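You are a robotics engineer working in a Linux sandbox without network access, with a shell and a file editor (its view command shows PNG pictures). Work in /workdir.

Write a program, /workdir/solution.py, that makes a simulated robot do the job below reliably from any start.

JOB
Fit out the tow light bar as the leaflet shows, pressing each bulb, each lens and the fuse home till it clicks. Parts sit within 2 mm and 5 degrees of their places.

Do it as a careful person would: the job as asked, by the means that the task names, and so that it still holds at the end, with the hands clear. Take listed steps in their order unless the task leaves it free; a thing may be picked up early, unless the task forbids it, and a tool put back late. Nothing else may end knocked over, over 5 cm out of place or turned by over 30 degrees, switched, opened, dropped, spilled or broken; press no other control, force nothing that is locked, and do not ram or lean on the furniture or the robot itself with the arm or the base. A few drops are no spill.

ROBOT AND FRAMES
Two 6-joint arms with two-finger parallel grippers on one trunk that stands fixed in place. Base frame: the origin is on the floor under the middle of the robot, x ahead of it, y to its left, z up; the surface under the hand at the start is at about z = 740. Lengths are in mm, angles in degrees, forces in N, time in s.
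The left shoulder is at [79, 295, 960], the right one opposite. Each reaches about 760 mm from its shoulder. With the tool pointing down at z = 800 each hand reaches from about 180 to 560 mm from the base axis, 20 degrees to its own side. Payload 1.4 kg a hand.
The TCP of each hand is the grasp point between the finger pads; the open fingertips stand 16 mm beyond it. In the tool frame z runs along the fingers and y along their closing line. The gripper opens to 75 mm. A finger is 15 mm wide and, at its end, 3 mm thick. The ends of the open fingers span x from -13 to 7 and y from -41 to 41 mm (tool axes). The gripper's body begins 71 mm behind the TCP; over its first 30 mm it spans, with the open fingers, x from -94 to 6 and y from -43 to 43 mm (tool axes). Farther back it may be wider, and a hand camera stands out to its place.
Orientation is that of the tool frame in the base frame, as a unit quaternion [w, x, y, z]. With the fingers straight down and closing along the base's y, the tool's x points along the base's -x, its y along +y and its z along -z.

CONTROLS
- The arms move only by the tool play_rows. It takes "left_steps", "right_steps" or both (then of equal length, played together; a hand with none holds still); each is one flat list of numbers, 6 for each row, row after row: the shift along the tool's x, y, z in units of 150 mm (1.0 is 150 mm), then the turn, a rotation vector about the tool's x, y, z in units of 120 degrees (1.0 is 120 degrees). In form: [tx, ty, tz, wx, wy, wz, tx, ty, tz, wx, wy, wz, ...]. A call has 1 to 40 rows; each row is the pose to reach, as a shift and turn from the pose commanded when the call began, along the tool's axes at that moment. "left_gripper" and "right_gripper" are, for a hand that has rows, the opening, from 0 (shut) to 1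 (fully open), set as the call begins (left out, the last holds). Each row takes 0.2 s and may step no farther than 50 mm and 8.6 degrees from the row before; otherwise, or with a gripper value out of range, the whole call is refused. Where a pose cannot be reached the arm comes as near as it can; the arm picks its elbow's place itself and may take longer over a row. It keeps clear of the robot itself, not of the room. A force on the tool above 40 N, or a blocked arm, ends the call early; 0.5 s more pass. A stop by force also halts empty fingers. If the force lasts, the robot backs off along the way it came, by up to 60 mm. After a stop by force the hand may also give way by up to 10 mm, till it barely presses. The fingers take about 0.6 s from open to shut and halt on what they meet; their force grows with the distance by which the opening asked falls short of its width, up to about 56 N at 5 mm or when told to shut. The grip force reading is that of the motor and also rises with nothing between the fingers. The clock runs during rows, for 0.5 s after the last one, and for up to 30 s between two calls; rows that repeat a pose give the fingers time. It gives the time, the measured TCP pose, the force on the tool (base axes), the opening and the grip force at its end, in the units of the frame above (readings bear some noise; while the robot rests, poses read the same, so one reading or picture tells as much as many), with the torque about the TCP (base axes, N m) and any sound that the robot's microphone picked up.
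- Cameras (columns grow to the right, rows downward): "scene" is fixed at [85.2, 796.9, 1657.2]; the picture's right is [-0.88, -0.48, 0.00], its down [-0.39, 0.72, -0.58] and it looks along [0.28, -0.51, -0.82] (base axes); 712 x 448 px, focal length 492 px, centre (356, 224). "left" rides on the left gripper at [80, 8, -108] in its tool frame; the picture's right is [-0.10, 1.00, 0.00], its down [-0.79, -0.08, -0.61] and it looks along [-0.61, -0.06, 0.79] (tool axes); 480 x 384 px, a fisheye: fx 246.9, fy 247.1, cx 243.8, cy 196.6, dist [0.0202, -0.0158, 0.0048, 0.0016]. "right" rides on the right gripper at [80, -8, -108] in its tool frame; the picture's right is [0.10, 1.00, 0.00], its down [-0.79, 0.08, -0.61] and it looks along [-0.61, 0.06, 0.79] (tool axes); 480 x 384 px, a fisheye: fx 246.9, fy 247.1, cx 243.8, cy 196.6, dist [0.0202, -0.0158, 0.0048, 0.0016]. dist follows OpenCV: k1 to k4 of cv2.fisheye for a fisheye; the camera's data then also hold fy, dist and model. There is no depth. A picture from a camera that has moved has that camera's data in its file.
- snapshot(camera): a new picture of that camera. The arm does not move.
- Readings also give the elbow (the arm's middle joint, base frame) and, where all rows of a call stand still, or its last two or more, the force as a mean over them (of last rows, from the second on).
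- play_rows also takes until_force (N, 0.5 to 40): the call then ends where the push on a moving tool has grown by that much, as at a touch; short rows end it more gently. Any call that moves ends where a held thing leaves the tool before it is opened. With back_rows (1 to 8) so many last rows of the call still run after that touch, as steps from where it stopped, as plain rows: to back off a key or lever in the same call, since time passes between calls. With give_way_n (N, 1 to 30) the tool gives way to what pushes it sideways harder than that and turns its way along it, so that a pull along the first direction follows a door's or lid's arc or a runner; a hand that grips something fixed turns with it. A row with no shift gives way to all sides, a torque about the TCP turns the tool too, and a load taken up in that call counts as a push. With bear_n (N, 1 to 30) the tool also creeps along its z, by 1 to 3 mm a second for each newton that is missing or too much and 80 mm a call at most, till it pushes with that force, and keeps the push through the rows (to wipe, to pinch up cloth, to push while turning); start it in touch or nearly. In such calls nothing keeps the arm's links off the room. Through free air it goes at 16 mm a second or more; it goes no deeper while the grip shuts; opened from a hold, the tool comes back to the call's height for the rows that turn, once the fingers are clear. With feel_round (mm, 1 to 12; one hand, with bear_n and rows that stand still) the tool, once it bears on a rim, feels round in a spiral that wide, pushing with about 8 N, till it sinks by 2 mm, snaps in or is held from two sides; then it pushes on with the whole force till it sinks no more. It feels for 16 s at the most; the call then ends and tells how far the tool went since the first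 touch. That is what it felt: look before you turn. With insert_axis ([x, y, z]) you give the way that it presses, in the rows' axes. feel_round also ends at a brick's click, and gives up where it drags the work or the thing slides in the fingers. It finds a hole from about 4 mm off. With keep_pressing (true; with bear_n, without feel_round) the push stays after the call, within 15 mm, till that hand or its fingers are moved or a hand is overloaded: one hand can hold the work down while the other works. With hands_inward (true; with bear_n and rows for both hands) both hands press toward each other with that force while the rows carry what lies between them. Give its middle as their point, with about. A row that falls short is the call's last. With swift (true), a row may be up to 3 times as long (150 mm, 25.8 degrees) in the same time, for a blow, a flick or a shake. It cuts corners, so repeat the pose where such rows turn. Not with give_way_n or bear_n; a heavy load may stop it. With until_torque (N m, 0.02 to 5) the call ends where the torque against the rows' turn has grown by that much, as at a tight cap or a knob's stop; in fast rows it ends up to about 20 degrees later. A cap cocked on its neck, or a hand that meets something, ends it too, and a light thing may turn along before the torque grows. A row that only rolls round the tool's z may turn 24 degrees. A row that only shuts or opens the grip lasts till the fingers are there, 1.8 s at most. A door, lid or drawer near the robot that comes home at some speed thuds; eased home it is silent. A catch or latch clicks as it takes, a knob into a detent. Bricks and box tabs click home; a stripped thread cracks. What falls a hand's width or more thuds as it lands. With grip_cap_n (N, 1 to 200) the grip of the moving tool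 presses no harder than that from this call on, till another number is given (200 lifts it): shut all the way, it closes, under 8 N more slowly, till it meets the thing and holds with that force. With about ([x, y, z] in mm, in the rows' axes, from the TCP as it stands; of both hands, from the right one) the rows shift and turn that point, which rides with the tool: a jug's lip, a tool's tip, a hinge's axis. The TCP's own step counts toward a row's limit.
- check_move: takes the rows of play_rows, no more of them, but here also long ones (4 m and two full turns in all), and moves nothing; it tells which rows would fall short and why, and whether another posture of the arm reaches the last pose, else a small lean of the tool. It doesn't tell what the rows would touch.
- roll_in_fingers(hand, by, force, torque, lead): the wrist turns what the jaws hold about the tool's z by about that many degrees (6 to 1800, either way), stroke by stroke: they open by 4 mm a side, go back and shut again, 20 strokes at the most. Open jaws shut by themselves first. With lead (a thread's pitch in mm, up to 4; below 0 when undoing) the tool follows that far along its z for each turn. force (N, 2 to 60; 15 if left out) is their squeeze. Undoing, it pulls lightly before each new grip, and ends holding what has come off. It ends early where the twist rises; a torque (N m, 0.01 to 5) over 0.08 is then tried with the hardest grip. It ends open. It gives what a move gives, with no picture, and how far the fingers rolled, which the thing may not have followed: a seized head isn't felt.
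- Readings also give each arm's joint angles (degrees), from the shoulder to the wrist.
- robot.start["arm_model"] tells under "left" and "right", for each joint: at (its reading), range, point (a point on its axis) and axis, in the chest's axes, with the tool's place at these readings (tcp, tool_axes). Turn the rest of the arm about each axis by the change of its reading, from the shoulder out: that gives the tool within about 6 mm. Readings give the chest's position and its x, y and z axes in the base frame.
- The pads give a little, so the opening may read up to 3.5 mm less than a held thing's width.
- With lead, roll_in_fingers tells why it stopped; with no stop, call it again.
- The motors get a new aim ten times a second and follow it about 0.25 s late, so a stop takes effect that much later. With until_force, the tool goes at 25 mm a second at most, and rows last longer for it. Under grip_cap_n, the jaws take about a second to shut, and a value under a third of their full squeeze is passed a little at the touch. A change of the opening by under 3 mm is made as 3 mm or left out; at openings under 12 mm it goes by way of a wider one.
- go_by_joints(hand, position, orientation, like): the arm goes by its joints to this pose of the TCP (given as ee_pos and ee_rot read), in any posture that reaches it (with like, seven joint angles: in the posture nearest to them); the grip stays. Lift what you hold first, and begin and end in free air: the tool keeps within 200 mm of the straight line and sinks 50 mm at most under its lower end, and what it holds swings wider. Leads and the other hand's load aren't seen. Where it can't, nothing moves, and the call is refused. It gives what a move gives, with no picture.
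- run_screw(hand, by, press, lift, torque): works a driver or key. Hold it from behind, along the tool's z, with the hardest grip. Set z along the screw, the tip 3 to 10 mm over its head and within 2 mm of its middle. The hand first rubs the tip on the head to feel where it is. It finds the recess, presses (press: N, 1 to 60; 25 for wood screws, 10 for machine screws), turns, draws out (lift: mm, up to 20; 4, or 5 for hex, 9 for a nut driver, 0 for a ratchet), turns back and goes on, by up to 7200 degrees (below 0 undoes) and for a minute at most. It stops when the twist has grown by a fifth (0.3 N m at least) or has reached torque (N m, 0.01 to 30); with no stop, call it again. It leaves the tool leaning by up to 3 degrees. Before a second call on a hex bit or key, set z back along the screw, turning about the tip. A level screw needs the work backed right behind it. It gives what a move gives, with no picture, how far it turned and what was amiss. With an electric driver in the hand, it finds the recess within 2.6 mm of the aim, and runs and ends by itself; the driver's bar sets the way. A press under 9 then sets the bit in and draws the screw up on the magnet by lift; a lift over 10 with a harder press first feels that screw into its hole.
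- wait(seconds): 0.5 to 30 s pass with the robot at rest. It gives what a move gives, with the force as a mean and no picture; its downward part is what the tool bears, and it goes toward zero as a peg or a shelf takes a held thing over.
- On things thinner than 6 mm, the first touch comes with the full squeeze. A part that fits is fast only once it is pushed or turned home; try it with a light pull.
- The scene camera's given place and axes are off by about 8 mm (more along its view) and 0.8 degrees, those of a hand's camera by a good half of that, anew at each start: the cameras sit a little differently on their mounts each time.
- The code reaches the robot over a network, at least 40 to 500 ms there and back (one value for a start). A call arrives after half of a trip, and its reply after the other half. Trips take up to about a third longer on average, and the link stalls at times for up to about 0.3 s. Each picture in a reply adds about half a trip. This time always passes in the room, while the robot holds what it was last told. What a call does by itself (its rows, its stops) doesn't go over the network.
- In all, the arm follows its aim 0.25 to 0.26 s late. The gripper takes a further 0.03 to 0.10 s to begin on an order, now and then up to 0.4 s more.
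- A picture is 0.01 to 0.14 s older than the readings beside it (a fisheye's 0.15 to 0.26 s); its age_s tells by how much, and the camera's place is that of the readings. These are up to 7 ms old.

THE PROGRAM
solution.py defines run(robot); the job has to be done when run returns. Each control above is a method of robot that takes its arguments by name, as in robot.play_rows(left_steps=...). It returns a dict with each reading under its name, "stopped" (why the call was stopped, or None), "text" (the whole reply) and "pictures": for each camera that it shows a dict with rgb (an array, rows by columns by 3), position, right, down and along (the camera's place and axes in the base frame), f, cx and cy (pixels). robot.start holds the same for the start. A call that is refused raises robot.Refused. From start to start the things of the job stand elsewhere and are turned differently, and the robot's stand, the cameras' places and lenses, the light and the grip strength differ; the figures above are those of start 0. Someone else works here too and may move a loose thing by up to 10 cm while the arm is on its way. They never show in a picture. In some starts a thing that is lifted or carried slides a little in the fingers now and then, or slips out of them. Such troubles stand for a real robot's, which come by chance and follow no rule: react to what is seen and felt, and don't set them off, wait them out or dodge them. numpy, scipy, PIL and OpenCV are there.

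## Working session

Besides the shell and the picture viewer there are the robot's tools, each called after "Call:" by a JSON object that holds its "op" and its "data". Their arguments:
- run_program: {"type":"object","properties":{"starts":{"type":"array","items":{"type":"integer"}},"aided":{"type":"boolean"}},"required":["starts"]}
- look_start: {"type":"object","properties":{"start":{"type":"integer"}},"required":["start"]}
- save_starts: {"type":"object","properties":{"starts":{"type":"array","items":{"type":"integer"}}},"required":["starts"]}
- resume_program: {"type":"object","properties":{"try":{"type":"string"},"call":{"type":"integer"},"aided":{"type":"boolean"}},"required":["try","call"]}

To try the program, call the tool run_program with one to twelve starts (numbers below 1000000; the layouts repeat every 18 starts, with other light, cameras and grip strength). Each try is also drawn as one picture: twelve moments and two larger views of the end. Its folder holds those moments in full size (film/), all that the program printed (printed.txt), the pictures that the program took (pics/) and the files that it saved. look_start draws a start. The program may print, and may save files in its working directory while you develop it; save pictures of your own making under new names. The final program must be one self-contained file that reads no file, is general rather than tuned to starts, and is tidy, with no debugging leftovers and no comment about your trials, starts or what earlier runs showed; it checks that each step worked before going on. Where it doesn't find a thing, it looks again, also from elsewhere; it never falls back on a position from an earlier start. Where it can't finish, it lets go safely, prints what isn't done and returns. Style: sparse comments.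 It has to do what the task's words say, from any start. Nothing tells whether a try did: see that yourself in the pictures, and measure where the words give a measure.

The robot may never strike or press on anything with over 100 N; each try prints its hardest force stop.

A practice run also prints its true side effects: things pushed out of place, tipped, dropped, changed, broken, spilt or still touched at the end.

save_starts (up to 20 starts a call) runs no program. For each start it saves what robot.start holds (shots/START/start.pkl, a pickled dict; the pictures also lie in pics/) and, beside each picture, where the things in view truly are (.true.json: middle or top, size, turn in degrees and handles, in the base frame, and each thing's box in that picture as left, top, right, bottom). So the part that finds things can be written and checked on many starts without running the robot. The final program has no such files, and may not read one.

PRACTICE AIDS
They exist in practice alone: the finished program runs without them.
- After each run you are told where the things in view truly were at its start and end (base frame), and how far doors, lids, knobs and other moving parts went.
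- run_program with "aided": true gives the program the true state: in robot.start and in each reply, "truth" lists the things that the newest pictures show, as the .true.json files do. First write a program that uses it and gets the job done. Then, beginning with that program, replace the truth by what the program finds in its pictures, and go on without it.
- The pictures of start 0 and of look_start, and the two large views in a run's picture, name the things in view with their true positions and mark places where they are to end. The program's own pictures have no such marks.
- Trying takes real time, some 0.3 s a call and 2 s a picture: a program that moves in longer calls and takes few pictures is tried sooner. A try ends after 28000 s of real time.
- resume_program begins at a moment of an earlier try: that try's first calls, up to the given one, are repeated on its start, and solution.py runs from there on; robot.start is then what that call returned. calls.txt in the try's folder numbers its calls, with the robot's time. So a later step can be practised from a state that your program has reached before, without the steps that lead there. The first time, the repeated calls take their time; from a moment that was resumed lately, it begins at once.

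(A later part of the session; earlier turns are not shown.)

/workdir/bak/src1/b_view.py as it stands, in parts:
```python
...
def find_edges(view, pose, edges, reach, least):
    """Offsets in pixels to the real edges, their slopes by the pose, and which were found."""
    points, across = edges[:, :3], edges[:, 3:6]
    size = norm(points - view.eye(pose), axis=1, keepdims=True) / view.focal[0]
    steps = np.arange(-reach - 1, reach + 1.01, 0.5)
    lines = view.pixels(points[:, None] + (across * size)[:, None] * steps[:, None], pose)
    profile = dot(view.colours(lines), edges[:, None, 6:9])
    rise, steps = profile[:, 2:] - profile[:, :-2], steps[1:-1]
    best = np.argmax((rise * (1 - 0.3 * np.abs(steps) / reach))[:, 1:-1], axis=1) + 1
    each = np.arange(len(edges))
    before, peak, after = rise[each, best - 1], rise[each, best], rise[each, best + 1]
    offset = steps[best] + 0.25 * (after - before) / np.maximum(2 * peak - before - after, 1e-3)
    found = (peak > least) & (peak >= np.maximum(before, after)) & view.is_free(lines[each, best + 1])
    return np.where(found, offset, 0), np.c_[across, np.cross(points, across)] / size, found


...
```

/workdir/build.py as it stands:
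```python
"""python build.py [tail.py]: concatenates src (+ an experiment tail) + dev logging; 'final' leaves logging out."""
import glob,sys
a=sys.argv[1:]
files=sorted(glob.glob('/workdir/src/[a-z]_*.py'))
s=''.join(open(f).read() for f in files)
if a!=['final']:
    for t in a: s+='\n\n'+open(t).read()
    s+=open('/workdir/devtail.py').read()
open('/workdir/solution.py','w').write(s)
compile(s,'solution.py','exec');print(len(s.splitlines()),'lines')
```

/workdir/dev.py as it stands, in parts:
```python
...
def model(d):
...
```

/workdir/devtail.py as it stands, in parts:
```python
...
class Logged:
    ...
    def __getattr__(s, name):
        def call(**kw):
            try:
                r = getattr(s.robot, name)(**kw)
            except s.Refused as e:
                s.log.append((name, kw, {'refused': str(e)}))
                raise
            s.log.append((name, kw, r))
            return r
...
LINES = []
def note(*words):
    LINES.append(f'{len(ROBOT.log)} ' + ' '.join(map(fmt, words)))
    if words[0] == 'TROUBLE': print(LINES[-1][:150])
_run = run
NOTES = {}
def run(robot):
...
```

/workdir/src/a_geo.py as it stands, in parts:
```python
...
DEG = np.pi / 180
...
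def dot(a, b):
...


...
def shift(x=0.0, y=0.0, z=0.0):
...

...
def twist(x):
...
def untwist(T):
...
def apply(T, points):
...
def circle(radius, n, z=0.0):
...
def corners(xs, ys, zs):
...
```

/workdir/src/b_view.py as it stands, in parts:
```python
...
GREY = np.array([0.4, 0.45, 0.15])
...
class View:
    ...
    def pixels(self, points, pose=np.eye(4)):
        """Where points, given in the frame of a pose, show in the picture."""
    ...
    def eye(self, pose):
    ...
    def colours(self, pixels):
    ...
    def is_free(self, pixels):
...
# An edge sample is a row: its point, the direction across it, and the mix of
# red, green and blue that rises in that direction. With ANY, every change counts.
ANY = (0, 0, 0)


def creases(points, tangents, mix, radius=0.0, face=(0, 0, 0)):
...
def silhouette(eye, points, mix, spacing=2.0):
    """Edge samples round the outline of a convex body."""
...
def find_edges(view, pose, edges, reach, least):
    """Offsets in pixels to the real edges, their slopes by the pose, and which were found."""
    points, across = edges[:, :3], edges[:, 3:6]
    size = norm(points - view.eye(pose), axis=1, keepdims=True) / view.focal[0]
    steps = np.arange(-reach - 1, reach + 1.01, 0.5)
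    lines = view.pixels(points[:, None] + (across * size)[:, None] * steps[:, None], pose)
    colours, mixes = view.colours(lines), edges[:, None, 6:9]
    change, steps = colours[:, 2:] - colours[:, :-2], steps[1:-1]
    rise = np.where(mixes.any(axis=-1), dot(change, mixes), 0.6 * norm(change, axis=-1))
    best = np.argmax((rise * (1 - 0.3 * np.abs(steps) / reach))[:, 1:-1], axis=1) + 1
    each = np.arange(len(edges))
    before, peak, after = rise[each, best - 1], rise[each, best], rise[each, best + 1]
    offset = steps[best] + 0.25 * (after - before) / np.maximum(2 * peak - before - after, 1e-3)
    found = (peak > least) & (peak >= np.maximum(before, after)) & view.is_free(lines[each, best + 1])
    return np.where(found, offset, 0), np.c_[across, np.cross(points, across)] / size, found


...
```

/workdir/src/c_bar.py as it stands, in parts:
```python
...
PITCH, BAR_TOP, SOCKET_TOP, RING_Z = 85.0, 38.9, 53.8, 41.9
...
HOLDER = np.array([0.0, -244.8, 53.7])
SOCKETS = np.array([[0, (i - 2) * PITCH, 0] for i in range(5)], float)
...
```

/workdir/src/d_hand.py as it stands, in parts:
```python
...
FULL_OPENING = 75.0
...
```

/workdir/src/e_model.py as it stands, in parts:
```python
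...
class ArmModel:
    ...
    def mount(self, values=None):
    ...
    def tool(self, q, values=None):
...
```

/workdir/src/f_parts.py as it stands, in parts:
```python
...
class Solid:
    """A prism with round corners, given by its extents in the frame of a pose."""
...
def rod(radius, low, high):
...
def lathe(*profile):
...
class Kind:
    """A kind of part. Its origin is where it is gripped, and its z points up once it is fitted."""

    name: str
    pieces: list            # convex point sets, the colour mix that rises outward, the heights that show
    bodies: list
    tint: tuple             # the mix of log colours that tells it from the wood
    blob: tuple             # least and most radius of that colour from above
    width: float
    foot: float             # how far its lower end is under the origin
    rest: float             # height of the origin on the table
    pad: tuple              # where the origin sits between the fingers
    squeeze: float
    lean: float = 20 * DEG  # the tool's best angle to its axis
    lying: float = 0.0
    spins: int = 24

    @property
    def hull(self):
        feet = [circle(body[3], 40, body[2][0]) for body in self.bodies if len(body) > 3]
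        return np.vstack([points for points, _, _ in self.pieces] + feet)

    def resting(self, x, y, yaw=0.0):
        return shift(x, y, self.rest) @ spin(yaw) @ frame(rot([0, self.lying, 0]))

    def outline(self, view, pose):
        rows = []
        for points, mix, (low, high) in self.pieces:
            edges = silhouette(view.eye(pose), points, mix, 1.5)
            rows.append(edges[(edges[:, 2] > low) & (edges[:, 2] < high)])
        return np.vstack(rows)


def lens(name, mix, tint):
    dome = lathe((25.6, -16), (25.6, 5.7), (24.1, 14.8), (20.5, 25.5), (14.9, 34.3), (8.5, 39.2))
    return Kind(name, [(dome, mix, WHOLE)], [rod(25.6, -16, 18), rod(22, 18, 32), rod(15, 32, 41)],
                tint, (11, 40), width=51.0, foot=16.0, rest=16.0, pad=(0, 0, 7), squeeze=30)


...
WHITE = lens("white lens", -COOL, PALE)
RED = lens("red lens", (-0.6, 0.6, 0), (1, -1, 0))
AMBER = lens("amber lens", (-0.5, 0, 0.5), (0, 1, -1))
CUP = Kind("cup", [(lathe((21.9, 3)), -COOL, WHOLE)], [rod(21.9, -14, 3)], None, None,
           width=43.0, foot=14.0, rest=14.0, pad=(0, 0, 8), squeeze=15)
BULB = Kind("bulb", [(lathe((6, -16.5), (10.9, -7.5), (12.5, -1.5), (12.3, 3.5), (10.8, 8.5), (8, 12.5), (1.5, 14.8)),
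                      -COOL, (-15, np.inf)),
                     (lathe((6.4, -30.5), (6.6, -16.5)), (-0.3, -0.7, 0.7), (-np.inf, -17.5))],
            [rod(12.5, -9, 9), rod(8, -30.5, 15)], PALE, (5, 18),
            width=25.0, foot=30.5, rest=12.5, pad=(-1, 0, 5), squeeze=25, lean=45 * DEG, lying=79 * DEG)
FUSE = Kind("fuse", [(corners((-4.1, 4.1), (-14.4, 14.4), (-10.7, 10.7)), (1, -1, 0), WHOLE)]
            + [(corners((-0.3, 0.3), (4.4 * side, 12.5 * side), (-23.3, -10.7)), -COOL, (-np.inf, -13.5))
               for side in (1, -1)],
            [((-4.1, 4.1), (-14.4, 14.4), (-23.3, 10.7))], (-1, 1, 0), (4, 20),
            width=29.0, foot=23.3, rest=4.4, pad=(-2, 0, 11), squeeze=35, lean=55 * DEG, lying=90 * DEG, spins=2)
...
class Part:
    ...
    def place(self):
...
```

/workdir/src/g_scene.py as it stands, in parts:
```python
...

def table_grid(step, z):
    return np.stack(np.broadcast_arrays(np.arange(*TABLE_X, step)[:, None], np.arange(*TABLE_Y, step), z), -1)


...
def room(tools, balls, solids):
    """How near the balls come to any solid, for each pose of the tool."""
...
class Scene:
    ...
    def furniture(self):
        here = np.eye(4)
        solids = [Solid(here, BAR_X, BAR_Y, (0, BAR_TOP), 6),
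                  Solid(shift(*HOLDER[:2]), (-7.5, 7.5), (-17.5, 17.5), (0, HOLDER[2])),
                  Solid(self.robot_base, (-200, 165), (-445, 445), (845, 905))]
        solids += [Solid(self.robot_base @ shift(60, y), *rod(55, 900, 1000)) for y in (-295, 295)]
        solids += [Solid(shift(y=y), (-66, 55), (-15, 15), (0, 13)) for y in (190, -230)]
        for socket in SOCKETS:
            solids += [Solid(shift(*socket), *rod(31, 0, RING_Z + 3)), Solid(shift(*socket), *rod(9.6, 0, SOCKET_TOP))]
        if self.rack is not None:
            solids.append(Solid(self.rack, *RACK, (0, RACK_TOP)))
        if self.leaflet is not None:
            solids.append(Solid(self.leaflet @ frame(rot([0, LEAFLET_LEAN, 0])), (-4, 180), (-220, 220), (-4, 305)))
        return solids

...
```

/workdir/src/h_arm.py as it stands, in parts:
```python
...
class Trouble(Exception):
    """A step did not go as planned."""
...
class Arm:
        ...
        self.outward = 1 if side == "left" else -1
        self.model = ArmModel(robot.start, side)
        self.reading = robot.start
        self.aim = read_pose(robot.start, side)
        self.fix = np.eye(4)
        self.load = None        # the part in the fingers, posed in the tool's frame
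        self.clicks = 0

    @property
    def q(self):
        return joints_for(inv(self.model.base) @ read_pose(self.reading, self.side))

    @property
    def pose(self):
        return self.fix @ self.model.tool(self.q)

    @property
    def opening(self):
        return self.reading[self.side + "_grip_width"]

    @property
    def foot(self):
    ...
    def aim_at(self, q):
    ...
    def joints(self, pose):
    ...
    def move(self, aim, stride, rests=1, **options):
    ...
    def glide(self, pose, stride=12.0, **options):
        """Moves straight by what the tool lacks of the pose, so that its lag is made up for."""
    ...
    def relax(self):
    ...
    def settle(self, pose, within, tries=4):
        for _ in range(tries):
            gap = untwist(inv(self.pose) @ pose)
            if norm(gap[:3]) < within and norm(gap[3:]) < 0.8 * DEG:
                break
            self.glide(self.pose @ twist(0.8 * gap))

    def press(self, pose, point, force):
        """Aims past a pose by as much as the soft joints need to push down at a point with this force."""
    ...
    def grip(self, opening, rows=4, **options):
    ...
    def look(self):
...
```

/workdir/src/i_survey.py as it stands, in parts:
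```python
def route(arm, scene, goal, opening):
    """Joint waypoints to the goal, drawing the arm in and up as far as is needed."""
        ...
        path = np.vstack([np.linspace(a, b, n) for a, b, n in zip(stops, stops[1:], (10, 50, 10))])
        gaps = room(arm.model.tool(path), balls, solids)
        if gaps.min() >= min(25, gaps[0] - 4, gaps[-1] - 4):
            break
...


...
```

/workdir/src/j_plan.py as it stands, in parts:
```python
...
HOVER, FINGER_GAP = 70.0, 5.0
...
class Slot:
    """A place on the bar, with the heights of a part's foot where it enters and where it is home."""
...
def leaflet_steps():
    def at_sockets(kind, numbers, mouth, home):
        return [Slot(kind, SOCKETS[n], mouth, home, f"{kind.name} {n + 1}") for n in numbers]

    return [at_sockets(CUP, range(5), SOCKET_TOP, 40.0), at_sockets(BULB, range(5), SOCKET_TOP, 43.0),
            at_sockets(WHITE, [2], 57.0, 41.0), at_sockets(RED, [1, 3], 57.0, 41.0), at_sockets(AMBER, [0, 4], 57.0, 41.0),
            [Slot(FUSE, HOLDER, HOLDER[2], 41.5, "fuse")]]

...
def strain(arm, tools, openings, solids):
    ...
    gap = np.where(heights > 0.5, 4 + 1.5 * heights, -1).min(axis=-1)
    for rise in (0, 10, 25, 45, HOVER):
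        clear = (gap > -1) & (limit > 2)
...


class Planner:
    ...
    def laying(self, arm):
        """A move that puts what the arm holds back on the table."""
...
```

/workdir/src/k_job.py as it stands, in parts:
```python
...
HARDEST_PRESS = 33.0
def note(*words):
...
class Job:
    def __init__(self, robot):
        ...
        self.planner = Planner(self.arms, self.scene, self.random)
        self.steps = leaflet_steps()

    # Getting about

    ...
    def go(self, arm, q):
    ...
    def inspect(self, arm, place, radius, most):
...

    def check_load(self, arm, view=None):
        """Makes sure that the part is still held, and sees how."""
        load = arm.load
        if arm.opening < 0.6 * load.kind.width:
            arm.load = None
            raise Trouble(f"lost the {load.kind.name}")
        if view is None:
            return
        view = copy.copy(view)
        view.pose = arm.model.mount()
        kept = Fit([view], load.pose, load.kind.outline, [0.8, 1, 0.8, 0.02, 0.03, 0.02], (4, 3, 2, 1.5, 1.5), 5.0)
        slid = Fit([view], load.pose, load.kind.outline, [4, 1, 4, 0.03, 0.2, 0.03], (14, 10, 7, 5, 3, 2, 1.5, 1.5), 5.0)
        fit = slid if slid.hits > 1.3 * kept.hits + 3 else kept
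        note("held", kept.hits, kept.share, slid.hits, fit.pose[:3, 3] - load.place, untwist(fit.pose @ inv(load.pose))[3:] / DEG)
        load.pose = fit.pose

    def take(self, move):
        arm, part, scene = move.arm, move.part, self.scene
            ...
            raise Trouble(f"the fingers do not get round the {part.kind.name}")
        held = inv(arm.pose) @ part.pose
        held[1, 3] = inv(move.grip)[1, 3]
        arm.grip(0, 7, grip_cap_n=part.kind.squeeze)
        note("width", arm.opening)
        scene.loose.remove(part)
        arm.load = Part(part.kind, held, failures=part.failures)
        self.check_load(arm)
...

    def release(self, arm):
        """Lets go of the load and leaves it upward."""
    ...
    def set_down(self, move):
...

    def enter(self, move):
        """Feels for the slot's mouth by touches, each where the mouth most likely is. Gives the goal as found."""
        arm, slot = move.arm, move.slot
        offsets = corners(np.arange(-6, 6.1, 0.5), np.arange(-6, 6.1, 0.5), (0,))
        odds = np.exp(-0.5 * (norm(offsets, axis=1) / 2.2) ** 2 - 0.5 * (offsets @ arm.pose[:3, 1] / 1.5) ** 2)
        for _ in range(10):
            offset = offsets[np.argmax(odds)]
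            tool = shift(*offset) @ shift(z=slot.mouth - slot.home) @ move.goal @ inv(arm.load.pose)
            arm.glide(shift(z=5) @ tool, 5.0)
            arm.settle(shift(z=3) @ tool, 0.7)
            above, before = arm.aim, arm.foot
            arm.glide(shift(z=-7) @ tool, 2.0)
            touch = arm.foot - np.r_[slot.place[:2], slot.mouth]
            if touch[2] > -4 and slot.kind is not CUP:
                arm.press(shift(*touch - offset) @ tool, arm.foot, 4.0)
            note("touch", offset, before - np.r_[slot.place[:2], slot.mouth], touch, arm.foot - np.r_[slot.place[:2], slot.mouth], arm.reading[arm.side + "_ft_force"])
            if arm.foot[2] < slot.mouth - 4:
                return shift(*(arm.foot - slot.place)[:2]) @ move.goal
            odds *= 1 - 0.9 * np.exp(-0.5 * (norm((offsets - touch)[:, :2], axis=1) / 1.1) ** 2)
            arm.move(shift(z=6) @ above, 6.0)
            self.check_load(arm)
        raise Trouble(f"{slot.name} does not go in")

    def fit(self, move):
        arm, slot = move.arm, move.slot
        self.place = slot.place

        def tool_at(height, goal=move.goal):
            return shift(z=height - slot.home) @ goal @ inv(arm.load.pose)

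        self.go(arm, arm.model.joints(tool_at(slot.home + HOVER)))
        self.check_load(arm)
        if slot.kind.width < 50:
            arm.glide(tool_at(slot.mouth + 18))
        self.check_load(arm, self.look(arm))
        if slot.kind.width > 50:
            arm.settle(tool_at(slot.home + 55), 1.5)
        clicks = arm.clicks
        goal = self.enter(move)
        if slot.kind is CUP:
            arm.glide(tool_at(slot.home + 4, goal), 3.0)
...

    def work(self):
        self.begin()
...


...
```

```bash
cd /workdir; cp -r src bak/src2; python - <<'E'
def sub(p,a,b):
    s=open(p).read();assert s.count(a)==1,(p,a,s.count(a));open(p,'w').write(s.replace(a,b))
# undo the polarity-free option in find_edges: the dense match does that job
sub('src/b_view.py',''' With ANY, every change counts.
ANY = (0, 0, 0)

''','''
''')
sub('src/b_view.py','''    colours, mixes = view.colours(lines), edges[:, None, 6:9]
    change, steps = colours[:, 2:] - colours[:, :-2], steps[1:-1]
    rise = np.where(mixes.any(axis=-1), dot(change, mixes), 0.6 * norm(change, axis=-1))
''','''    profile = dot(view.colours(lines), edges[:, None, 6:9])
    rise, steps = profile[:, 2:] - profile[:, :-2], steps[1:-1]
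''')
open('src/b_view.py','a').write('''

def match(view, pose, edges, sigma, random):
    """The likeliest pose near a given one by edges of any colour, and how strong they are there.

    Sigma is the usual error along the outer axes; far more is believed if the picture is clear about it.
    """
    edges = edges[view.is_free(view.pixels(edges[:, :3], pose))]
    pixel = edges[:, 3:6] * norm(edges[:, :3] - view.eye(pose), axis=1, keepdims=True) / view.focal[0]
    origin, results = shift(*pose[:3, 3]), [(-np.inf, pose, 0.0)]
    for wide in (1, 4) if len(edges) > 10 else ():
        mean, spread = np.zeros(6), np.diag(np.square(sigma * np.array([wide, 1, wide, 1, wide, 1])))
        for span in (1.2, 0.8, 0.6, 0.6, 0.6):
            trials = random.multivariate_normal(mean, spread, 800)
            poses = origin @ twist(trials) @ inv(origin) @ pose
            outer, inner = (view.colours(view.pixels(apply(poses, edges[:, :3] + way * pixel))) for way in (span, -span))
            contrast = norm(outer - inner, axis=-1) / span
            strength = np.mean(contrast / (contrast + 30), axis=-1)
            score = 100 * strength - 3 * np.log1p(np.sum((trials / sigma) ** 2, axis=1) / 4)
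            best = np.argsort(-score)[:30]
            mean, spread = trials[best].mean(axis=0), 2 * np.cov(trials[best].T)
        results.append((score[best[0]], origin @ twist(mean) @ inv(origin) @ pose, strength[best[0]]))
    return max(results, key=lambda result: result[0])[1:]
''')
sub('src/f_parts.py','''        return np.vstack(rows)


def lens(''','''        return np.vstack(rows)

    def details(self, view, pose):
        """The edges that show from close by, against any background."""
        return np.vstack([silhouette(view.eye(pose), points, GREY, 1.5) for points in self.close_up or self.shapes])


def lens(''')
sub('src/f_parts.py','''    spins: int = 24

    @property
    def hull(self):
        feet = [circle(body[3], 40, body[2][0]) for body in self.bodies if len(body) > 3]
        return np.vstack([points for points, _, _ in self.pieces] + feet)
''','''    spins: int = 24
    close_up: list = None

    @property
    def shapes(self):
        return [points for points, _, _ in self.pieces]

    @property
    def hull(self):
        return np.vstack(self.shapes + [circle(body[3], 40, body[2][0]) for body in self.bodies if len(body) > 3])
''')
sub('src/f_parts.py','''pad=(0, 0, 8), squeeze=15)''','''pad=(0, 0, 8), squeeze=30,
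           close_up=[lathe((21.7, 3)), lathe((20.1, 3)), lathe((21.6, 3), (21.6, -14))])''')
# the robot's own body
sub('src/g_scene.py','''def table_grid(''','''def robot_body(base):
    """The robot's mounting plate and shoulders."""
    return [Solid(base, (-200, 165), (-445, 445), (845, 905))] + [
        Solid(base @ shift(60, y), *rod(75, 900, 1020)) for y in (-297, 297)]


def table_grid(''')
sub('src/g_scene.py','''(0, HOLDER[2])),
                  Solid(self.robot_base, (-200, 165), (-445, 445), (845, 905))]
        solids += [Solid(self.robot_base @ shift(60, y), *rod(55, 900, 1000)) for y in (-295, 295)]
''','''(0, HOLDER[2]))] + robot_body(self.robot_base)
''')
sub('src/j_plan.py','''    for rise in (0, 10, 25, 45, HOVER):''','''    for read in arm.aim_at(q):
        gap = np.minimum(gap, room(read, balls, robot_body(np.eye(4))) - 8)
    for rise in (0, 10, 25, 45, HOVER):''')
sub('src/h_arm.py','''    @property
    def foot(self):''','''    @property
    def push(self):
        return self.reading[self.side + "_ft_force"][2]

    @property
    def foot(self):''')
sub('src/h_arm.py','''            gap = untwist(inv(self.pose) @ pose)
            if norm(gap[:3]) < within and norm(gap[3:]) < 0.8 * DEG:''','''            gap = untwist(inv(self.pose) @ pose)
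            if norm((pose - self.pose)[:3, 3] * (1, 1, 0.5)) < within and norm(gap[3:]) < 0.8 * DEG:''')
sub('src/i_survey.py','''        gaps = room(arm.model.tool(path), balls, solids)
''','''        gaps = np.minimum(room(arm.model.tool(path), balls, solids), room(arm.aim_at(path), balls, robot_body(np.eye(4))))
''')
sub('src/j_plan.py','''    name: str

''','''    name: str
    touch: float = 4.0      # the push that tells it from a miss

''')
sub('src/j_plan.py','''    def at_sockets(kind, numbers, mouth, home):
        return [Slot(kind, SOCKETS[n], mouth, home, f"{kind.name} {n + 1}") for n in numbers]

    return [at_sockets(CUP, range(5), SOCKET_TOP, 40.0), at_sockets(BULB, range(5), SOCKET_TOP, 43.0),
            at_sockets(WHITE, [2], 57.0, 41.0), at_sockets(RED, [1, 3], 57.0, 41.0), at_sockets(AMBER, [0, 4], 57.0, 41.0),
            [Slot(FUSE, HOLDER, HOLDER[2], 41.5, "fuse")]]''','''    def at_sockets(kind, numbers, mouth, home, **more):
        return [Slot(kind, SOCKETS[n], mouth, home, f"{kind.name} {n + 1}", **more) for n in numbers]

    lenses = [at_sockets(kind, numbers, 56.0, 40.0) for kind, numbers in ((WHITE, [2]), (RED, [1, 3]), (AMBER, [0, 4]))]
    return [at_sockets(CUP, range(5), SOCKET_TOP, BAR_TOP, touch=2.0), at_sockets(BULB, range(5), SOCKET_TOP, 42.3),
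            *lenses, [Slot(FUSE, HOLDER, HOLDER[2], 41.0, "fuse")]]''')
s=open('src/k_job.py').read()
a=s.index('    def check_load(');b=s.index('    def take(')
s=s[:a]+'''    def check_load(self, arm, view=None):
        """Makes sure that the part is still held, and sees how."""
        load = arm.load
        if arm.opening < 0.6 * load.kind.width:
            arm.load, self.place = None, arm.pose[:3, 3]
            raise Trouble(f"lost the {load.kind.name}")
        if view is not None:
            view = copy.copy(view)
            view.pose = arm.model.mount()
            sigma = np.array([1, 0.3, 1, 0.01, 0.025, 0.01])
            pose, strength = match(view, load.pose, load.kind.details(view, load.pose), sigma, self.random)
            note("held", strength, pose[:3, 3] - load.place, untwist(pose @ inv(load.pose))[3:] / DEG)
            load.pose = pose

'''+s[b:]
s=s.replace('''        held = inv(arm.pose) @ part.pose
        held[1, 3] = inv(move.grip)[1, 3]
        arm.grip(0, 7, grip_cap_n=part.kind.squeeze)
''','''        arm.grip(0, 7, grip_cap_n=part.kind.squeeze)
        held = inv(arm.pose) @ part.pose
        held[1, 3] = inv(move.grip)[1, 3]
''')
a=s.index('    def enter(');b=s.index('    def work(')
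s=s[:a]+'''    def enter(self, move):
        """Feels for the slot's mouth by touches, each where the mouth most likely is. Gives the goal as found."""
        arm, slot = move.arm, move.slot
        mouth = np.r_[slot.place[:2], slot.mouth]
        offsets = corners(np.arange(-6, 6.1, 0.5), np.arange(-6, 6.1, 0.5), (0,))
        odds = (1 + (norm(offsets, axis=1) / 2.2) ** 2 + (offsets @ arm.pose[:3, 1] / 2.2) ** 2) ** -2
        for _ in range(12):
            offset = offsets[np.argmax(odds)]

            def over(height):
                return shift(*offset) @ shift(z=slot.mouth + height - slot.home) @ move.goal @ inv(arm.load.pose)

            arm.glide(over(6), 5.0)
            arm.settle(over(4), 0.7)
            above = arm.aim
            for _ in range(12):
                height = arm.foot[2] - slot.mouth
                arm.glide(over(height - 4), 2.0)
                note(" step", offset[:2], arm.foot - mouth, arm.reading[arm.side + "_ft_force"])
                if arm.foot[2] < slot.mouth - 5.5 - 0.5 * max(arm.push, 0):
                    return shift(*(arm.foot - mouth)[:2]) @ move.goal
                if arm.push > slot.touch and arm.foot[2] > slot.mouth + height - 2:
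                    break
            note("touch", offset[:2], arm.foot - mouth, arm.push)
            odds *= 1 - 0.9 * np.exp(-0.5 * (norm((offsets + mouth - arm.foot)[:, :2], axis=1) / 1.1) ** 2)
            arm.move(shift(z=8) @ above, 6.0)
            self.check_load(arm, arm.look())
        raise Trouble(f"{slot.name} does not go in")

    def fit(self, move):
        arm, slot = move.arm, move.slot
        self.place = slot.place

        def tool_at(height, goal=move.goal):
            return shift(z=height - slot.home) @ goal @ inv(arm.load.pose)

        self.go(arm, arm.model.joints(tool_at(slot.home + HOVER)))
        self.check_load(arm)
        if slot.kind.width < 50:
            arm.glide(tool_at(slot.mouth + 18))
        self.check_load(arm, self.look(arm))
        if slot.kind.width > 50:
            arm.settle(tool_at(slot.home + 55), 1.5)
        clicks = arm.clicks
        goal = self.enter(move)
        if slot.kind is CUP:
            arm.glide(tool_at(slot.home + 5, goal), 3.0)
        else:
            arm.glide(tool_at(max(slot.home, arm.foot[2] - 10), goal), 3.0)
            for force in np.arange(6, HARDEST_PRESS + 1, 3):
                if arm.clicks > clicks:
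                    break
                arm.press(tool_at(arm.foot[2], goal), arm.foot, force)
                note(" press", force, arm.foot - slot.place * (1, 1, 0), arm.reading[arm.side + "_ft_force"], arm.clicks - clicks)
            arm.press(tool_at(slot.home, goal), arm.foot, 0.0)
            if arm.clicks == clicks:
                raise Trouble(f"{slot.name} does not click")
        note("end", arm.foot - slot.place * (1, 1, 0))
        part = self.release(arm)
        part.pose = slot.pose
        self.scene.fitted.append(part)
        arm.glide(shift(z=HOVER - 10) @ arm.pose, 8.0)
        view = self.look(arm)
        pose, strength = match(view, part.pose, part.kind.details(view, part.pose), np.array([1, 1, 1, 0.03, 0.03, 0.01]), self.random)
        note("seated", strength, pose[:3, 3] - part.place, np.arccos(pose[2, 2]) / DEG)

    def recover(self, arm):
        """Gets the hand clear, lays down what it holds, and looks at the place of the trouble."""
        for _ in range(4):
            try:
                arm.relax()
                if arm.load:
                    self.check_load(arm)
                elif 2 < arm.opening < FULL_OPENING - 6:
                    arm.grip(arm.opening + 5)
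                if arm.pose[2, 3] < 110:
                    arm.glide(shift(z=min(HOVER, 120 - arm.pose[2, 3])) @ arm.pose, 8.0)
                if arm.load:
                    self.check_load(arm, arm.look())
                    self.set_down(self.planner.laying(arm))
                else:
                    self.inspect(arm, self.place, 110, 3)
                return
            except Trouble as trouble:
                note("TROUBLE", "in recovery:", trouble)
        if arm.load:
            raise Trouble(f"the {arm.load.kind.name} cannot be put down")

'''+s[b:]
s=s.replace('''        self.steps = leaflet_steps()
''','''        self.steps = leaflet_steps()
        self.place = np.zeros(3)
''')
open('src/k_job.py','w').write(s)
E
python build.py; python t16.py 5 6 | cut -c1-400
```

```text
1565 lines
015_start5 30 cL6/0 cR7/8 cR7/12 cL8/4 cL9/24 bL>10/12 bR2/11 bL>11/20 bL1/23 bR>11/28 bL1/23 bR>12/12 bL1/23 bR>23/25@[ 52. -61.] bL1/27 wR4/16 rR3/12 rR5/28 aL3/4 aR3/8 fR>21/20 fR7/22
015_start6 11 cR7/13 cL8/16 cL9/25 cR9/24 cL11/32 bL1/23 bL2/23 bL2/11 bL6/11 bR>20/39 bL1/31 wL6/36 rL5/24 rR5/32 aR3/12 aL4/20 fR>15/4 fR6/34
```

```bash
cd /workdir; python - <<'E'
s=open('devtail.py').read()
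s=s.replace('''        def call(**kw):
            try:''','''        def call(**kw):
            if JOBS:
                job = JOBS[0]
                STATES[len(s.log)] = dict(loose=[(p.kind.name, p.pose.copy()) for p in job.scene.loose], base=job.scene.robot_base, rack=job.scene.rack, leaflet=job.scene.leaflet,
                    **{a.side: dict(pose=a.pose, aim=a.aim.copy(), q=a.q, fix=a.fix.copy(), mount=a.model.mount(), base=a.model.base, values=a.model.values.copy(), guess=a.model.guess.copy(), load=a.load and (a.load.kind.name, a.load.pose.copy())) for a in job.arms})
            try:''')
s=s.replace('''_run = run
''','''JOBS, STATES = [], {}
_init = Job.__init__
def init(self, robot):
    _init(self, robot); JOBS.append(self)
Job.__init__ = init
_run = run
''')
s=s.replace('''    if words[0] == 'TROUBLE': print(LINES[-1][:150])
''','')
s+='''        pickle.dump(STATES, open('states.pkl', 'wb'))
'''
open('devtail.py','w').write(s)
E
python build.py
```

```text
1574 lines
```

Call:
{"op": "run_program", "data": {"starts": [0,1,2,3,11,12,13,14,15,16], "aided": true}}

```text
start 0: the program ran to its end; ended at 2550 s after 1618 calls; force stops 0; side effects: lb fuse is still touched; picture: runs/018_start0/film.png
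truly, at the start (base frame, mm): reflector cup middle [312.0, 411.0, 748.0], turned 3.0 degrees; reflector cup middle [544.0, 541.0, 748.0], turned 148.0 degrees; reflector cup middle [641.0, -21.0, 748.0], turned -170.0 degrees; reflector cup middle [731.0, 508.0, 748.0], turned 50.0 degrees; reflector cup middle [675.0, -232.0, 748.0], turned 155.0 degrees; push-in bulb middle [497.0, 237.0, 751.0], turned 118.0 degrees; amber beehive lens middle [506.0, -215.0, 768.0], turned -60.0 degrees; push-in bulb middle [491.0, 407.0, 754.0], turned 76.0 degrees; red beehive lens middle [314.0, 627.0, 768.0], turned 15.0 degrees; push-in bulb middle [482.0, 36.0, 751.0], turned 126.0 degrees; white beehive lens middle [608.0, -320.0, 768.0], turned 53.0 degrees; push-in bulb middle [259.0, 33.0, 751.0], turned -168.0 degrees; red beehive lens middle [234.0, -112.0, 768.0], turned 120.0 degrees; push-in bulb middle [494.0, 116.0, 751.0], turned 76.0 degrees; amber beehive lens middle [343.0, 235.0, 768.0], turned -100.0 degrees; green fuse middle [349.0, 10.0, 744.0], turned 22.0 degrees
truly, at the end (base frame, mm): reflector cup middle [559.0, 15.0, 788.0], turned -178.0 degrees; amber beehive lens middle [560.0, 15.0, 809.0], turned -45.0 degrees; red beehive lens middle [560.0, 270.0, 809.0], turned -30.0 degrees; white beehive lens middle [560.0, 185.0, 809.0], turned 129.0 degrees; push-in bulb middle [560.0, 15.0, 806.0], turned 159.0 degrees; red beehive lens middle [560.0, 100.0, 810.0], turned -105.0 degrees; amber beehive lens middle [560.0, 355.0, 809.0], turned -85.0 degrees; green fuse middle [201.0, -576.0, 963.0], turned 22.0 degrees
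Stopped: right arm: stopped in row 7 (right hand): the arm was blocked (hand on something outside); the commanded pose is now the measured one
Not fitted: fuse

start 1: the program ran to its end; ended at 2059 s after 1111 calls; force stops 0; side effects: none; picture: runs/018_start1/film.png
truly, at the start (base frame, mm): reflector cup middle [231.0, 609.0, 748.0], turned -102.0 degrees; reflector cup middle [440.0, 565.0, 748.0], turned 28.0 degrees; reflector cup middle [314.0, 64.0, 748.0], turned -89.0 degrees; reflector cup middle [462.0, 664.0, 748.0], turned 46.0 degrees; reflector cup middle [475.0, 18.0, 748.0], turned -54.0 degrees; push-in bulb middle [523.0, 586.0, 751.0], turned -21.0 degrees; amber beehive lens middle [629.0, -106.0, 768.0], turned -108.0 degrees; push-in bulb middle [567.0, 256.0, 751.0], turned -90.0 degrees; red beehive lens middle [324.0, 478.0, 768.0], turned 1.0 degrees; push-in bulb middle [389.0, 88.0, 751.0], turned -158.0 degrees; white beehive lens middle [508.0, -137.0, 768.0], turned 68.0 degrees; push-in bulb middle [325.0, 204.0, 751.0], turned -174.0 degrees; red beehive lens middle [259.0, 222.0, 768.0], turned -5.0 degrees; push-in bulb middle [322.0, 294.0, 751.0], turned -109.0 degrees; amber beehive lens middle [589.0, 564.0, 768.0], turned 31.0 degrees; green fuse middle [554.0, -18.0, 744.0], turned -27.0 degrees
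truly, at the end (base frame, mm): amber beehive lens middle [510.0, 505.0, 809.0], turned -63.0 degrees; red beehive lens middle [510.0, 250.0, 809.0], turned -63.0 degrees; white beehive lens middle [510.0, 335.0, 809.0], turned 113.0 degrees; red beehive lens middle [510.0, 420.0, 809.0], turned 71.0 degrees; amber beehive lens middle [510.0, 165.0, 809.0], turned -14.0 degrees; green fuse middle [510.0, 90.0, 797.0], turned 90.0 degrees; card box left lid wing middle [333.0, -814.0, 741.0], turned to 0.0 degrees (shut 90.0, open 0.0); card box lid flap middle [445.0, -715.0, 741.0], turned to 0.0 degrees (shut 90.0, open 0.0); bulb block middle [393.0, 313.0, 749.0], turned -90.0 degrees; card box lid middle [445.0, -817.0, 741.0], turned to 0.0 degrees (shut 90.0, open 0.0); card box left back ear middle [323.0, -925.0, 741.0], turned to 0.0 degrees (shut 90.0, open 0.0)
truly, parts that move: card box lid flap turns from 90 (shut) to 0 (open) degrees: 0 at the start, 0 to 0 on the way, 0 at the end; card box left lid wing turns from 90 (shut) to 0 (open) degrees: 0 at the start, 0 to 0 on the way, 0 at the end; card box lid turns from 90 (shut) to 0 (open) degrees: 0 at the start, 0 to 0 on the way, 0 at the end; card box left back ear turns from 90 (shut) to 0 (open) degrees: 0 at the start, 0 to 0 on the way, 0 at the end
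solution.py:1501: RuntimeWarning: invalid value encountered in arccos
  note("MOVE", move.part.kind.name, move.part.place, move.arm.side, move.cost, move.slot.name if move.slot else move.goal[:3, 3], np.arccos(-(move.goal @ move.grip)[2, 2]) / DEG)
Stopped: no fuse to be had
Not fitted: fuse

start 2: the program ran to its end; ended at 2820 s after 1520 calls; force stops 0; side effects: none; picture: runs/018_start2/film.png
truly, at the start (base frame, mm): reflector cup middle [302.0, 140.0, 748.0], turned 113.0 degrees; reflector cup middle [323.0, 393.0, 748.0], turned 40.0 degrees; reflector cup middle [285.0, -217.0, 748.0], turned -139.0 degrees; reflector cup middle [632.0, 475.0, 748.0], turned -122.0 degrees; reflector cup middle [380.0, -300.0, 748.0], turned 81.0 degrees; push-in bulb middle [400.0, 16.0, 751.0], turned -119.0 degrees; amber beehive lens middle [482.0, -462.0, 768.0], turned -180.0 degrees; push-in bulb middle [343.0, 6.0, 751.0], turned 122.0 degrees; red beehive lens middle [606.0, 338.0, 768.0], turned -179.0 degrees; push-in bulb middle [299.0, -128.0, 751.0], turned -115.0 degrees; white beehive lens middle [385.0, -211.0, 768.0], turned -81.0 degrees; push-in bulb middle [289.0, -365.0, 751.0], turned -135.0 degrees; red beehive lens middle [636.0, -304.0, 768.0], turned -59.0 degrees; push-in bulb middle [567.0, -5.0, 751.0], turned -26.0 degrees; amber beehive lens middle [274.0, 217.0, 768.0], turned -7.0 degrees; green fuse middle [594.0, -128.0, 744.0], turned 129.0 degrees
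truly, at the end (base frame, mm): amber beehive lens middle [510.0, -135.0, 810.0], turned -151.0 degrees; red beehive lens middle [510.0, 120.0, 809.0], turned 166.0 degrees; white beehive lens middle [510.0, 35.0, 809.0], turned -41.0 degrees; red beehive lens middle [510.0, -50.0, 810.0], turned -29.0 degrees; amber beehive lens middle [510.0, 205.0, 809.0], turned 38.0 degrees; green fuse middle [594.0, -128.0, 744.0], turned 129.0 degrees
Stopped: no fuse to be had
Not fitted: fuse

start 3: the program ran to its end; ended at 2181 s after 1154 calls; force stops 0; side effects: none; picture: runs/018_start3/film.png
truly, at the start (base frame, mm): reflector cup middle [422.0, 424.0, 748.0], turned -14.0 degrees; reflector cup middle [583.0, 368.0, 748.0], turned -35.0 degrees; reflector cup middle [581.0, -160.0, 748.0], turned 175.0 degrees; reflector cup middle [589.0, 199.0, 748.0], turned -44.0 degrees; reflector cup middle [610.0, -367.0, 748.0], turned -135.0 degrees; push-in bulb middle [592.0, 315.0, 751.0], turned 85.0 degrees; amber beehive lens middle [416.0, -314.0, 768.0], turned 61.0 degrees; push-in bulb middle [359.0, 287.0, 751.0], turned 128.0 degrees; red beehive lens middle [200.0, 203.0, 768.0], turned 90.0 degrees; push-in bulb middle [284.0, -14.0, 751.0], turned -179.0 degrees; white beehive lens middle [590.0, -535.0, 768.0], turned 160.0 degrees; push-in bulb middle [346.0, -185.0, 751.0], turned -2.0 degrees; red beehive lens middle [574.0, 32.0, 768.0], turned 65.0 degrees; push-in bulb middle [288.0, -126.0, 751.0], turned -125.0 degrees; amber beehive lens middle [433.0, 246.0, 768.0], turned 137.0 degrees; green fuse middle [357.0, -234.0, 744.0], turned 11.0 degrees
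truly, at the end (base frame, mm): amber beehive lens middle [416.0, -314.0, 768.0], turned 61.0 degrees; green fuse middle [357.0, -234.0, 744.0], turned 11.0 degrees
Stopped: no red lens to be had
Not fitted: red lens 2, amber lens 1, amber lens 5, fuse

start 11: the program ran to its end; ended at 1083 s after 573 calls; force stops 0; side effects: lb lens is still touched; picture: runs/018_start11/film.png
truly, at the start (base frame, mm): reflector cup middle [509.0, 115.0, 748.0], turned 9.0 degrees; reflector cup middle [296.0, 0.0, 748.0], turned -87.0 degrees; reflector cup middle [380.0, -562.0, 748.0], turned -29.0 degrees; reflector cup middle [391.0, 161.0, 748.0], turned -113.0 degrees; reflector cup middle [479.0, -624.0, 748.0], turned -82.0 degrees; push-in bulb middle [258.0, -311.0, 751.0], turned -158.0 degrees; amber beehive lens middle [257.0, -478.0, 768.0], turned 123.0 degrees; push-in bulb middle [411.0, -3.0, 751.0], turned -148.0 degrees; red beehive lens middle [276.0, -156.0, 768.0], turned -90.0 degrees; push-in bulb middle [587.0, -175.0, 751.0], turned -26.0 degrees; white beehive lens middle [487.0, -475.0, 768.0], turned 80.0 degrees; push-in bulb middle [416.0, -372.0, 751.0], turned 147.0 degrees; red beehive lens middle [704.0, -466.0, 768.0], turned -62.0 degrees; push-in bulb middle [255.0, -253.0, 751.0], turned 173.0 degrees; amber beehive lens middle [512.0, 200.0, 768.0], turned 119.0 degrees; green fuse middle [354.0, -148.0, 744.0], turned -85.0 degrees
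truly, at the end (base frame, mm): reflector cup middle [510.0, -80.0, 788.0], turned -6.0 degrees; reflector cup middle [510.0, -250.0, 788.0], turned -43.0 degrees; reflector cup middle [510.0, -335.0, 788.0], turned -74.0 degrees; reflector cup middle [510.0, 6.0, 788.0], turned -113.0 degrees; reflector cup middle [510.0, -165.0, 788.0], turned -37.0 degrees; push-in bulb middle [510.0, -165.0, 806.0], turned -138.0 degrees; amber beehive lens middle [257.0, -478.0, 768.0], turned 123.0 degrees; push-in bulb middle [510.0, -80.0, 806.0], turned 155.0 degrees; red beehive lens middle [510.0, -250.0, 809.0], turned -135.0 degrees; push-in bulb middle [510.0, -250.0, 806.0], turned 162.0 degrees; white beehive lens middle [510.0, -165.0, 809.0], turned 170.0 degrees; push-in bulb middle [510.0, -335.0, 806.0], turned -67.0 degrees; red beehive lens middle [179.0, -585.0, 995.0], turned -124.0 degrees; push-in bulb middle [510.0, 5.0, 806.0], turned -159.0 degrees; amber beehive lens middle [512.0, 200.0, 768.0], turned 119.0 degrees; scrap tray middle [422.0, 865.0, 755.0], turned -90.0 degrees
Stopped: the red lens cannot be put down
Not fitted: red lens 4, amber lens 1, amber lens 5, fuse

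start 12: the program ran to its end; ended at 752 s after 450 calls; force stops 0; side effects: none; picture: runs/018_start12/film.png
truly, at the start (base frame, mm): reflector cup middle [491.0, 408.0, 748.0], turned 21.0 degrees; reflector cup middle [322.0, 18.0, 748.0], turned -88.0 degrees; reflector cup middle [177.0, -196.0, 748.0], turned 18.0 degrees; reflector cup middle [585.0, 445.0, 748.0], turned 47.0 degrees; reflector cup middle [286.0, -159.0, 748.0], turned 25.0 degrees; push-in bulb middle [279.0, 169.0, 751.0], turned 95.0 degrees; amber beehive lens middle [704.0, -403.0, 768.0], turned 162.0 degrees; push-in bulb middle [440.0, -86.0, 751.0], turned 59.0 degrees; red beehive lens middle [312.0, 385.0, 768.0], turned 94.0 degrees; push-in bulb middle [294.0, -57.0, 751.0], turned 161.0 degrees; white beehive lens middle [345.0, -453.0, 768.0], turned 17.0 degrees; push-in bulb middle [208.0, 94.0, 751.0], turned -137.0 degrees; red beehive lens middle [514.0, -299.0, 768.0], turned -18.0 degrees; push-in bulb middle [289.0, 243.0, 751.0], turned 136.0 degrees; amber beehive lens middle [610.0, 186.0, 768.0], turned -155.0 degrees; green fuse middle [419.0, -312.0, 744.0], turned 30.0 degrees
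truly, at the end (base frame, mm): reflector cup middle [510.0, 120.0, 788.0], turned -9.0 degrees; reflector cup middle [510.0, 205.0, 788.0], turned -149.0 degrees; reflector cup middle [510.0, -50.0, 788.0], turned -74.0 degrees; reflector cup middle [510.0, 35.0, 788.0], turned 1.0 degrees; reflector cup middle [510.0, -135.0, 788.0], turned 10.0 degrees; push-in bulb middle [510.0, 35.0, 806.0], turned 125.0 degrees; amber beehive lens middle [704.0, -403.0, 768.0], turned 162.0 degrees; push-in bulb middle [440.0, -86.0, 751.0], turned 59.0 degrees; push-in bulb middle [510.0, 205.0, 806.0], turned -106.0 degrees; white beehive lens middle [345.0, -453.0, 768.0], turned 17.0 degrees; red beehive lens middle [514.0, -299.0, 768.0], turned -18.0 degrees; push-in bulb middle [510.0, -135.0, 806.0], turned 134.0 degrees; amber beehive lens middle [610.0, 186.0, 768.0], turned -155.0 degrees; green fuse middle [419.0, -312.0, 744.0], turned 30.0 degrees
Stopped: the bulb cannot be put down
Not fitted: bulb 2, bulb 4, bulb 5, white lens 3, red lens 2, red lens 4, amber lens 1, amber lens 5, fuse

start 13: the program ran to its end; ended at 1344 s after 718 calls; force stops 0; side effects: none; picture: runs/018_start13/film.png
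truly, at the start (base frame, mm): reflector cup middle [680.0, 345.0, 748.0], turned -139.0 degrees; reflector cup middle [360.0, 404.0, 748.0], turned -78.0 degrees; reflector cup middle [370.0, -255.0, 748.0], turned 179.0 degrees; reflector cup middle [269.0, 227.0, 748.0], turned 13.0 degrees; reflector cup middle [560.0, -473.0, 748.0], turned 160.0 degrees; push-in bulb middle [559.0, 292.0, 751.0], turned -164.0 degrees; amber beehive lens middle [454.0, -501.0, 768.0], turned 174.0 degrees; push-in bulb middle [342.0, -140.0, 751.0], turned -91.0 degrees; red beehive lens middle [590.0, 422.0, 768.0], turned -108.0 degrees; push-in bulb middle [334.0, 77.0, 751.0], turned -82.0 degrees; white beehive lens middle [677.0, -220.0, 768.0], turned -38.0 degrees; push-in bulb middle [360.0, 143.0, 751.0], turned -165.0 degrees; red beehive lens middle [442.0, -271.0, 768.0], turned 154.0 degrees; amber beehive lens middle [451.0, 296.0, 768.0], turned 93.0 degrees; green fuse middle [553.0, -372.0, 744.0], turned 90.0 degrees; bulb block middle [443.0, -37.0, 749.0], turned -90.0 degrees
truly, at the end (base frame, mm): reflector cup middle [559.0, -15.0, 788.0], turned -168.0 degrees; reflector cup middle [560.0, 155.0, 788.0], turned -108.0 degrees; reflector cup middle [561.0, -185.0, 788.0], turned -82.0 degrees; reflector cup middle [560.0, 70.0, 788.0], turned 43.0 degrees; reflector cup middle [560.0, -100.0, 788.0], turned -170.0 degrees; push-in bulb middle [559.0, 292.0, 751.0], turned -164.0 degrees; amber beehive lens middle [454.0, -501.0, 768.0], turned 174.0 degrees; push-in bulb middle [342.0, -140.0, 751.0], turned -91.0 degrees; red beehive lens middle [590.0, 422.0, 768.0], turned -108.0 degrees; push-in bulb middle [331.0, 73.0, 751.0], turned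 -109.0 degrees; white beehive lens middle [308.0, 137.0, 763.0], turned -17.0 degrees; push-in bulb middle [360.0, 109.0, 751.0], turned -25.0 degrees; red beehive lens middle [442.0, -271.0, 768.0], turned 154.0 degrees; push-in bulb middle [613.0, 91.0, 751.0], turned -158.0 degrees; amber beehive lens middle [451.0, 296.0, 768.0], turned 93.0 degrees; green fuse middle [553.0, -372.0, 744.0], turned 90.0 degrees
Stopped: no cup to be had
Not fitted: cup 3, bulb 1, bulb 2, bulb 3, bulb 4, bulb 5, white lens 3, red lens 2, red lens 4, amber lens 1, amber lens 5, fuse

start 14: the program ran to its end; ended at 693 s after 406 calls; force stops 0; side effects: lb bulb is still touched; picture: runs/018_start14/film.png
truly, at the start (base frame, mm): reflector cup middle [657.0, 323.0, 748.0], turned 119.0 degrees; reflector cup middle [325.0, 380.0, 748.0], turned -70.0 degrees; reflector cup middle [474.0, -269.0, 748.0], turned 21.0 degrees; reflector cup middle [479.0, 230.0, 748.0], turned -150.0 degrees; reflector cup middle [278.0, -273.0, 748.0], turned -92.0 degrees; push-in bulb middle [383.0, -279.0, 751.0], turned -124.0 degrees; amber beehive lens middle [495.0, -411.0, 768.0], turned 41.0 degrees; push-in bulb middle [336.0, 134.0, 751.0], turned -177.0 degrees; red beehive lens middle [572.0, 265.0, 768.0], turned -47.0 degrees; push-in bulb middle [336.0, -57.0, 751.0], turned 89.0 degrees; white beehive lens middle [515.0, -530.0, 768.0], turned 83.0 degrees; push-in bulb middle [492.0, 55.0, 751.0], turned -142.0 degrees; red beehive lens middle [304.0, -152.0, 768.0], turned 42.0 degrees; push-in bulb middle [393.0, -158.0, 751.0], turned -109.0 degrees; amber beehive lens middle [415.0, 337.0, 768.0], turned 60.0 degrees; green fuse middle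 [635.0, -89.0, 744.0], turned 156.0 degrees
truly, at the end (base frame, mm): reflector cup middle [560.0, -14.0, 788.0], turned 89.0 degrees; reflector cup middle [560.0, 70.0, 788.0], turned -114.0 degrees; reflector cup middle [561.0, -185.0, 788.0], turned 35.0 degrees; reflector cup middle [560.0, 155.0, 788.0], turned -153.0 degrees; reflector cup middle [560.0, -100.0, 788.0], turned -122.0 degrees; push-in bulb middle [560.0, -15.0, 806.0], turned -150.0 degrees; amber beehive lens middle [495.0, -411.0, 768.0], turned 41.0 degrees; push-in bulb middle [560.0, 155.0, 806.0], turned 157.0 degrees; red beehive lens middle [572.0, 265.0, 768.0], turned -47.0 degrees; push-in bulb middle [182.0, 575.0, 975.0], turned -133.0 degrees; white beehive lens middle [515.0, -530.0, 768.0], turned 83.0 degrees; push-in bulb middle [492.0, 55.0, 751.0], turned -142.0 degrees; red beehive lens middle [304.0, -152.0, 768.0], turned 42.0 degrees; push-in bulb middle [393.0, -158.0, 751.0], turned -109.0 degrees; amber beehive lens middle [415.0, 337.0, 768.0], turned 60.0 degrees; green fuse middle [635.0, -89.0, 744.0], turned 156.0 degrees
Stopped: the bulb cannot be put down
Not fitted: bulb 1, bulb 2, bulb 4, white lens 3, red lens 2, red lens 4, amber lens 1, amber lens 5, fuse

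start 15: the program ran to its end; ended at 1833 s after 1137 calls; force stops 0; side effects: none; picture: runs/018_start15/film.png
truly, at the start (base frame, mm): reflector cup middle [471.0, 193.0, 748.0], turned -3.0 degrees; reflector cup middle [234.0, 72.0, 748.0], turned -160.0 degrees; reflector cup middle [295.0, -305.0, 748.0], turned -64.0 degrees; reflector cup middle [663.0, 189.0, 748.0], turned 18.0 degrees; reflector cup middle [574.0, -243.0, 748.0], turned 99.0 degrees; push-in bulb middle [433.0, 46.0, 751.0], turned -25.0 degrees; amber beehive lens middle [256.0, -533.0, 768.0], turned 158.0 degrees; push-in bulb middle [441.0, -182.0, 751.0], turned 90.0 degrees; red beehive lens middle [291.0, -129.0, 768.0], turned -31.0 degrees; push-in bulb middle [574.0, 12.0, 751.0], turned 135.0 degrees; white beehive lens middle [660.0, -453.0, 768.0], turned -115.0 degrees; push-in bulb middle [411.0, -303.0, 751.0], turned -87.0 degrees; red beehive lens middle [396.0, -509.0, 768.0], turned 165.0 degrees; push-in bulb middle [392.0, 165.0, 751.0], turned -108.0 degrees; amber beehive lens middle [341.0, 320.0, 768.0], turned 93.0 degrees; green fuse middle [328.0, -14.0, 744.0], turned 91.0 degrees
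truly, at the end (base frame, mm): reflector cup middle [510.0, -235.0, 788.0], turned 29.0 degrees; amber beehive lens middle [510.0, -235.0, 809.0], turned -128.0 degrees; red beehive lens middle [510.0, 20.0, 809.0], turned -1.0 degrees; push-in bulb middle [510.0, -235.0, 806.0], turned 126.0 degrees; white beehive lens middle [510.0, -65.0, 809.0], turned -71.0 degrees; red beehive lens middle [510.0, -150.0, 809.0], turned -150.0 degrees; amber beehive lens middle [510.0, 105.0, 809.0], turned 64.0 degrees; green fuse middle [510.0, -310.0, 797.0], turned 90.0 degrees

start 16: the program ran to its end; ended at 1892 s after 1052 calls; force stops 1, the hardest at 44 N; side effects: none; picture: runs/018_start16/film.png
truly, at the start (base frame, mm): reflector cup middle [242.0, 43.0, 748.0], turned 47.0 degrees; reflector cup middle [477.0, 69.0, 748.0], turned -15.0 degrees; reflector cup middle [566.0, -625.0, 748.0], turned 172.0 degrees; reflector cup middle [649.0, -111.0, 748.0], turned 173.0 degrees; reflector cup middle [579.0, -714.0, 748.0], turned 118.0 degrees; push-in bulb middle [298.0, -402.0, 751.0], turned -146.0 degrees; amber beehive lens middle [225.0, -562.0, 768.0], turned -85.0 degrees; push-in bulb middle [576.0, -308.0, 751.0], turned 20.0 degrees; red beehive lens middle [584.0, 88.0, 768.0], turned 43.0 degrees; push-in bulb middle [441.0, -145.0, 751.0], turned -62.0 degrees; white beehive lens middle [339.0, -625.0, 768.0], turned 33.0 degrees; push-in bulb middle [480.0, -584.0, 751.0], turned 41.0 degrees; red beehive lens middle [414.0, -508.0, 768.0], turned -1.0 degrees; push-in bulb middle [341.0, -493.0, 751.0], turned 14.0 degrees; amber beehive lens middle [206.0, -120.0, 768.0], turned 174.0 degrees; green fuse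 middle [576.0, -142.0, 744.0], turned 62.0 degrees
truly, at the end (base frame, mm): reflector cup middle [510.0, -264.0, 788.0], turned 34.0 degrees; reflector cup middle [510.0, -94.0, 788.0], turned -29.0 degrees; reflector cup middle [510.0, -434.0, 788.0], turned -172.0 degrees; reflector cup middle [510.0, -180.0, 788.0], turned 173.0 degrees; reflector cup middle [510.0, -350.0, 788.0], turned 148.0 degrees; push-in bulb middle [510.0, -435.0, 806.0], turned 174.0 degrees; amber beehive lens middle [225.0, -562.0, 768.0], turned -85.0 degrees; push-in bulb middle [510.0, -265.0, 806.0], turned 104.0 degrees; red beehive lens middle [584.0, 88.0, 768.0], turned 43.0 degrees; push-in bulb middle [510.0, -350.0, 806.0], turned -170.0 degrees; white beehive lens middle [339.0, -625.0, 768.0], turned 33.0 degrees; push-in bulb middle [510.0, -180.0, 806.0], turned -179.0 degrees; red beehive lens middle [414.0, -508.0, 768.0], turned -1.0 degrees; push-in bulb middle [510.0, -95.0, 806.0], turned -8.0 degrees; amber beehive lens middle [206.0, -120.0, 768.0], turned 174.0 degrees; green fuse middle [576.0, -142.0, 744.0], turned 62.0 degrees
Stopped: no bulb to be had
Not fitted: bulb 3, bulb 4, white lens 3, red lens 2, red lens 4, amber lens 1, amber lens 5, fuse
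```

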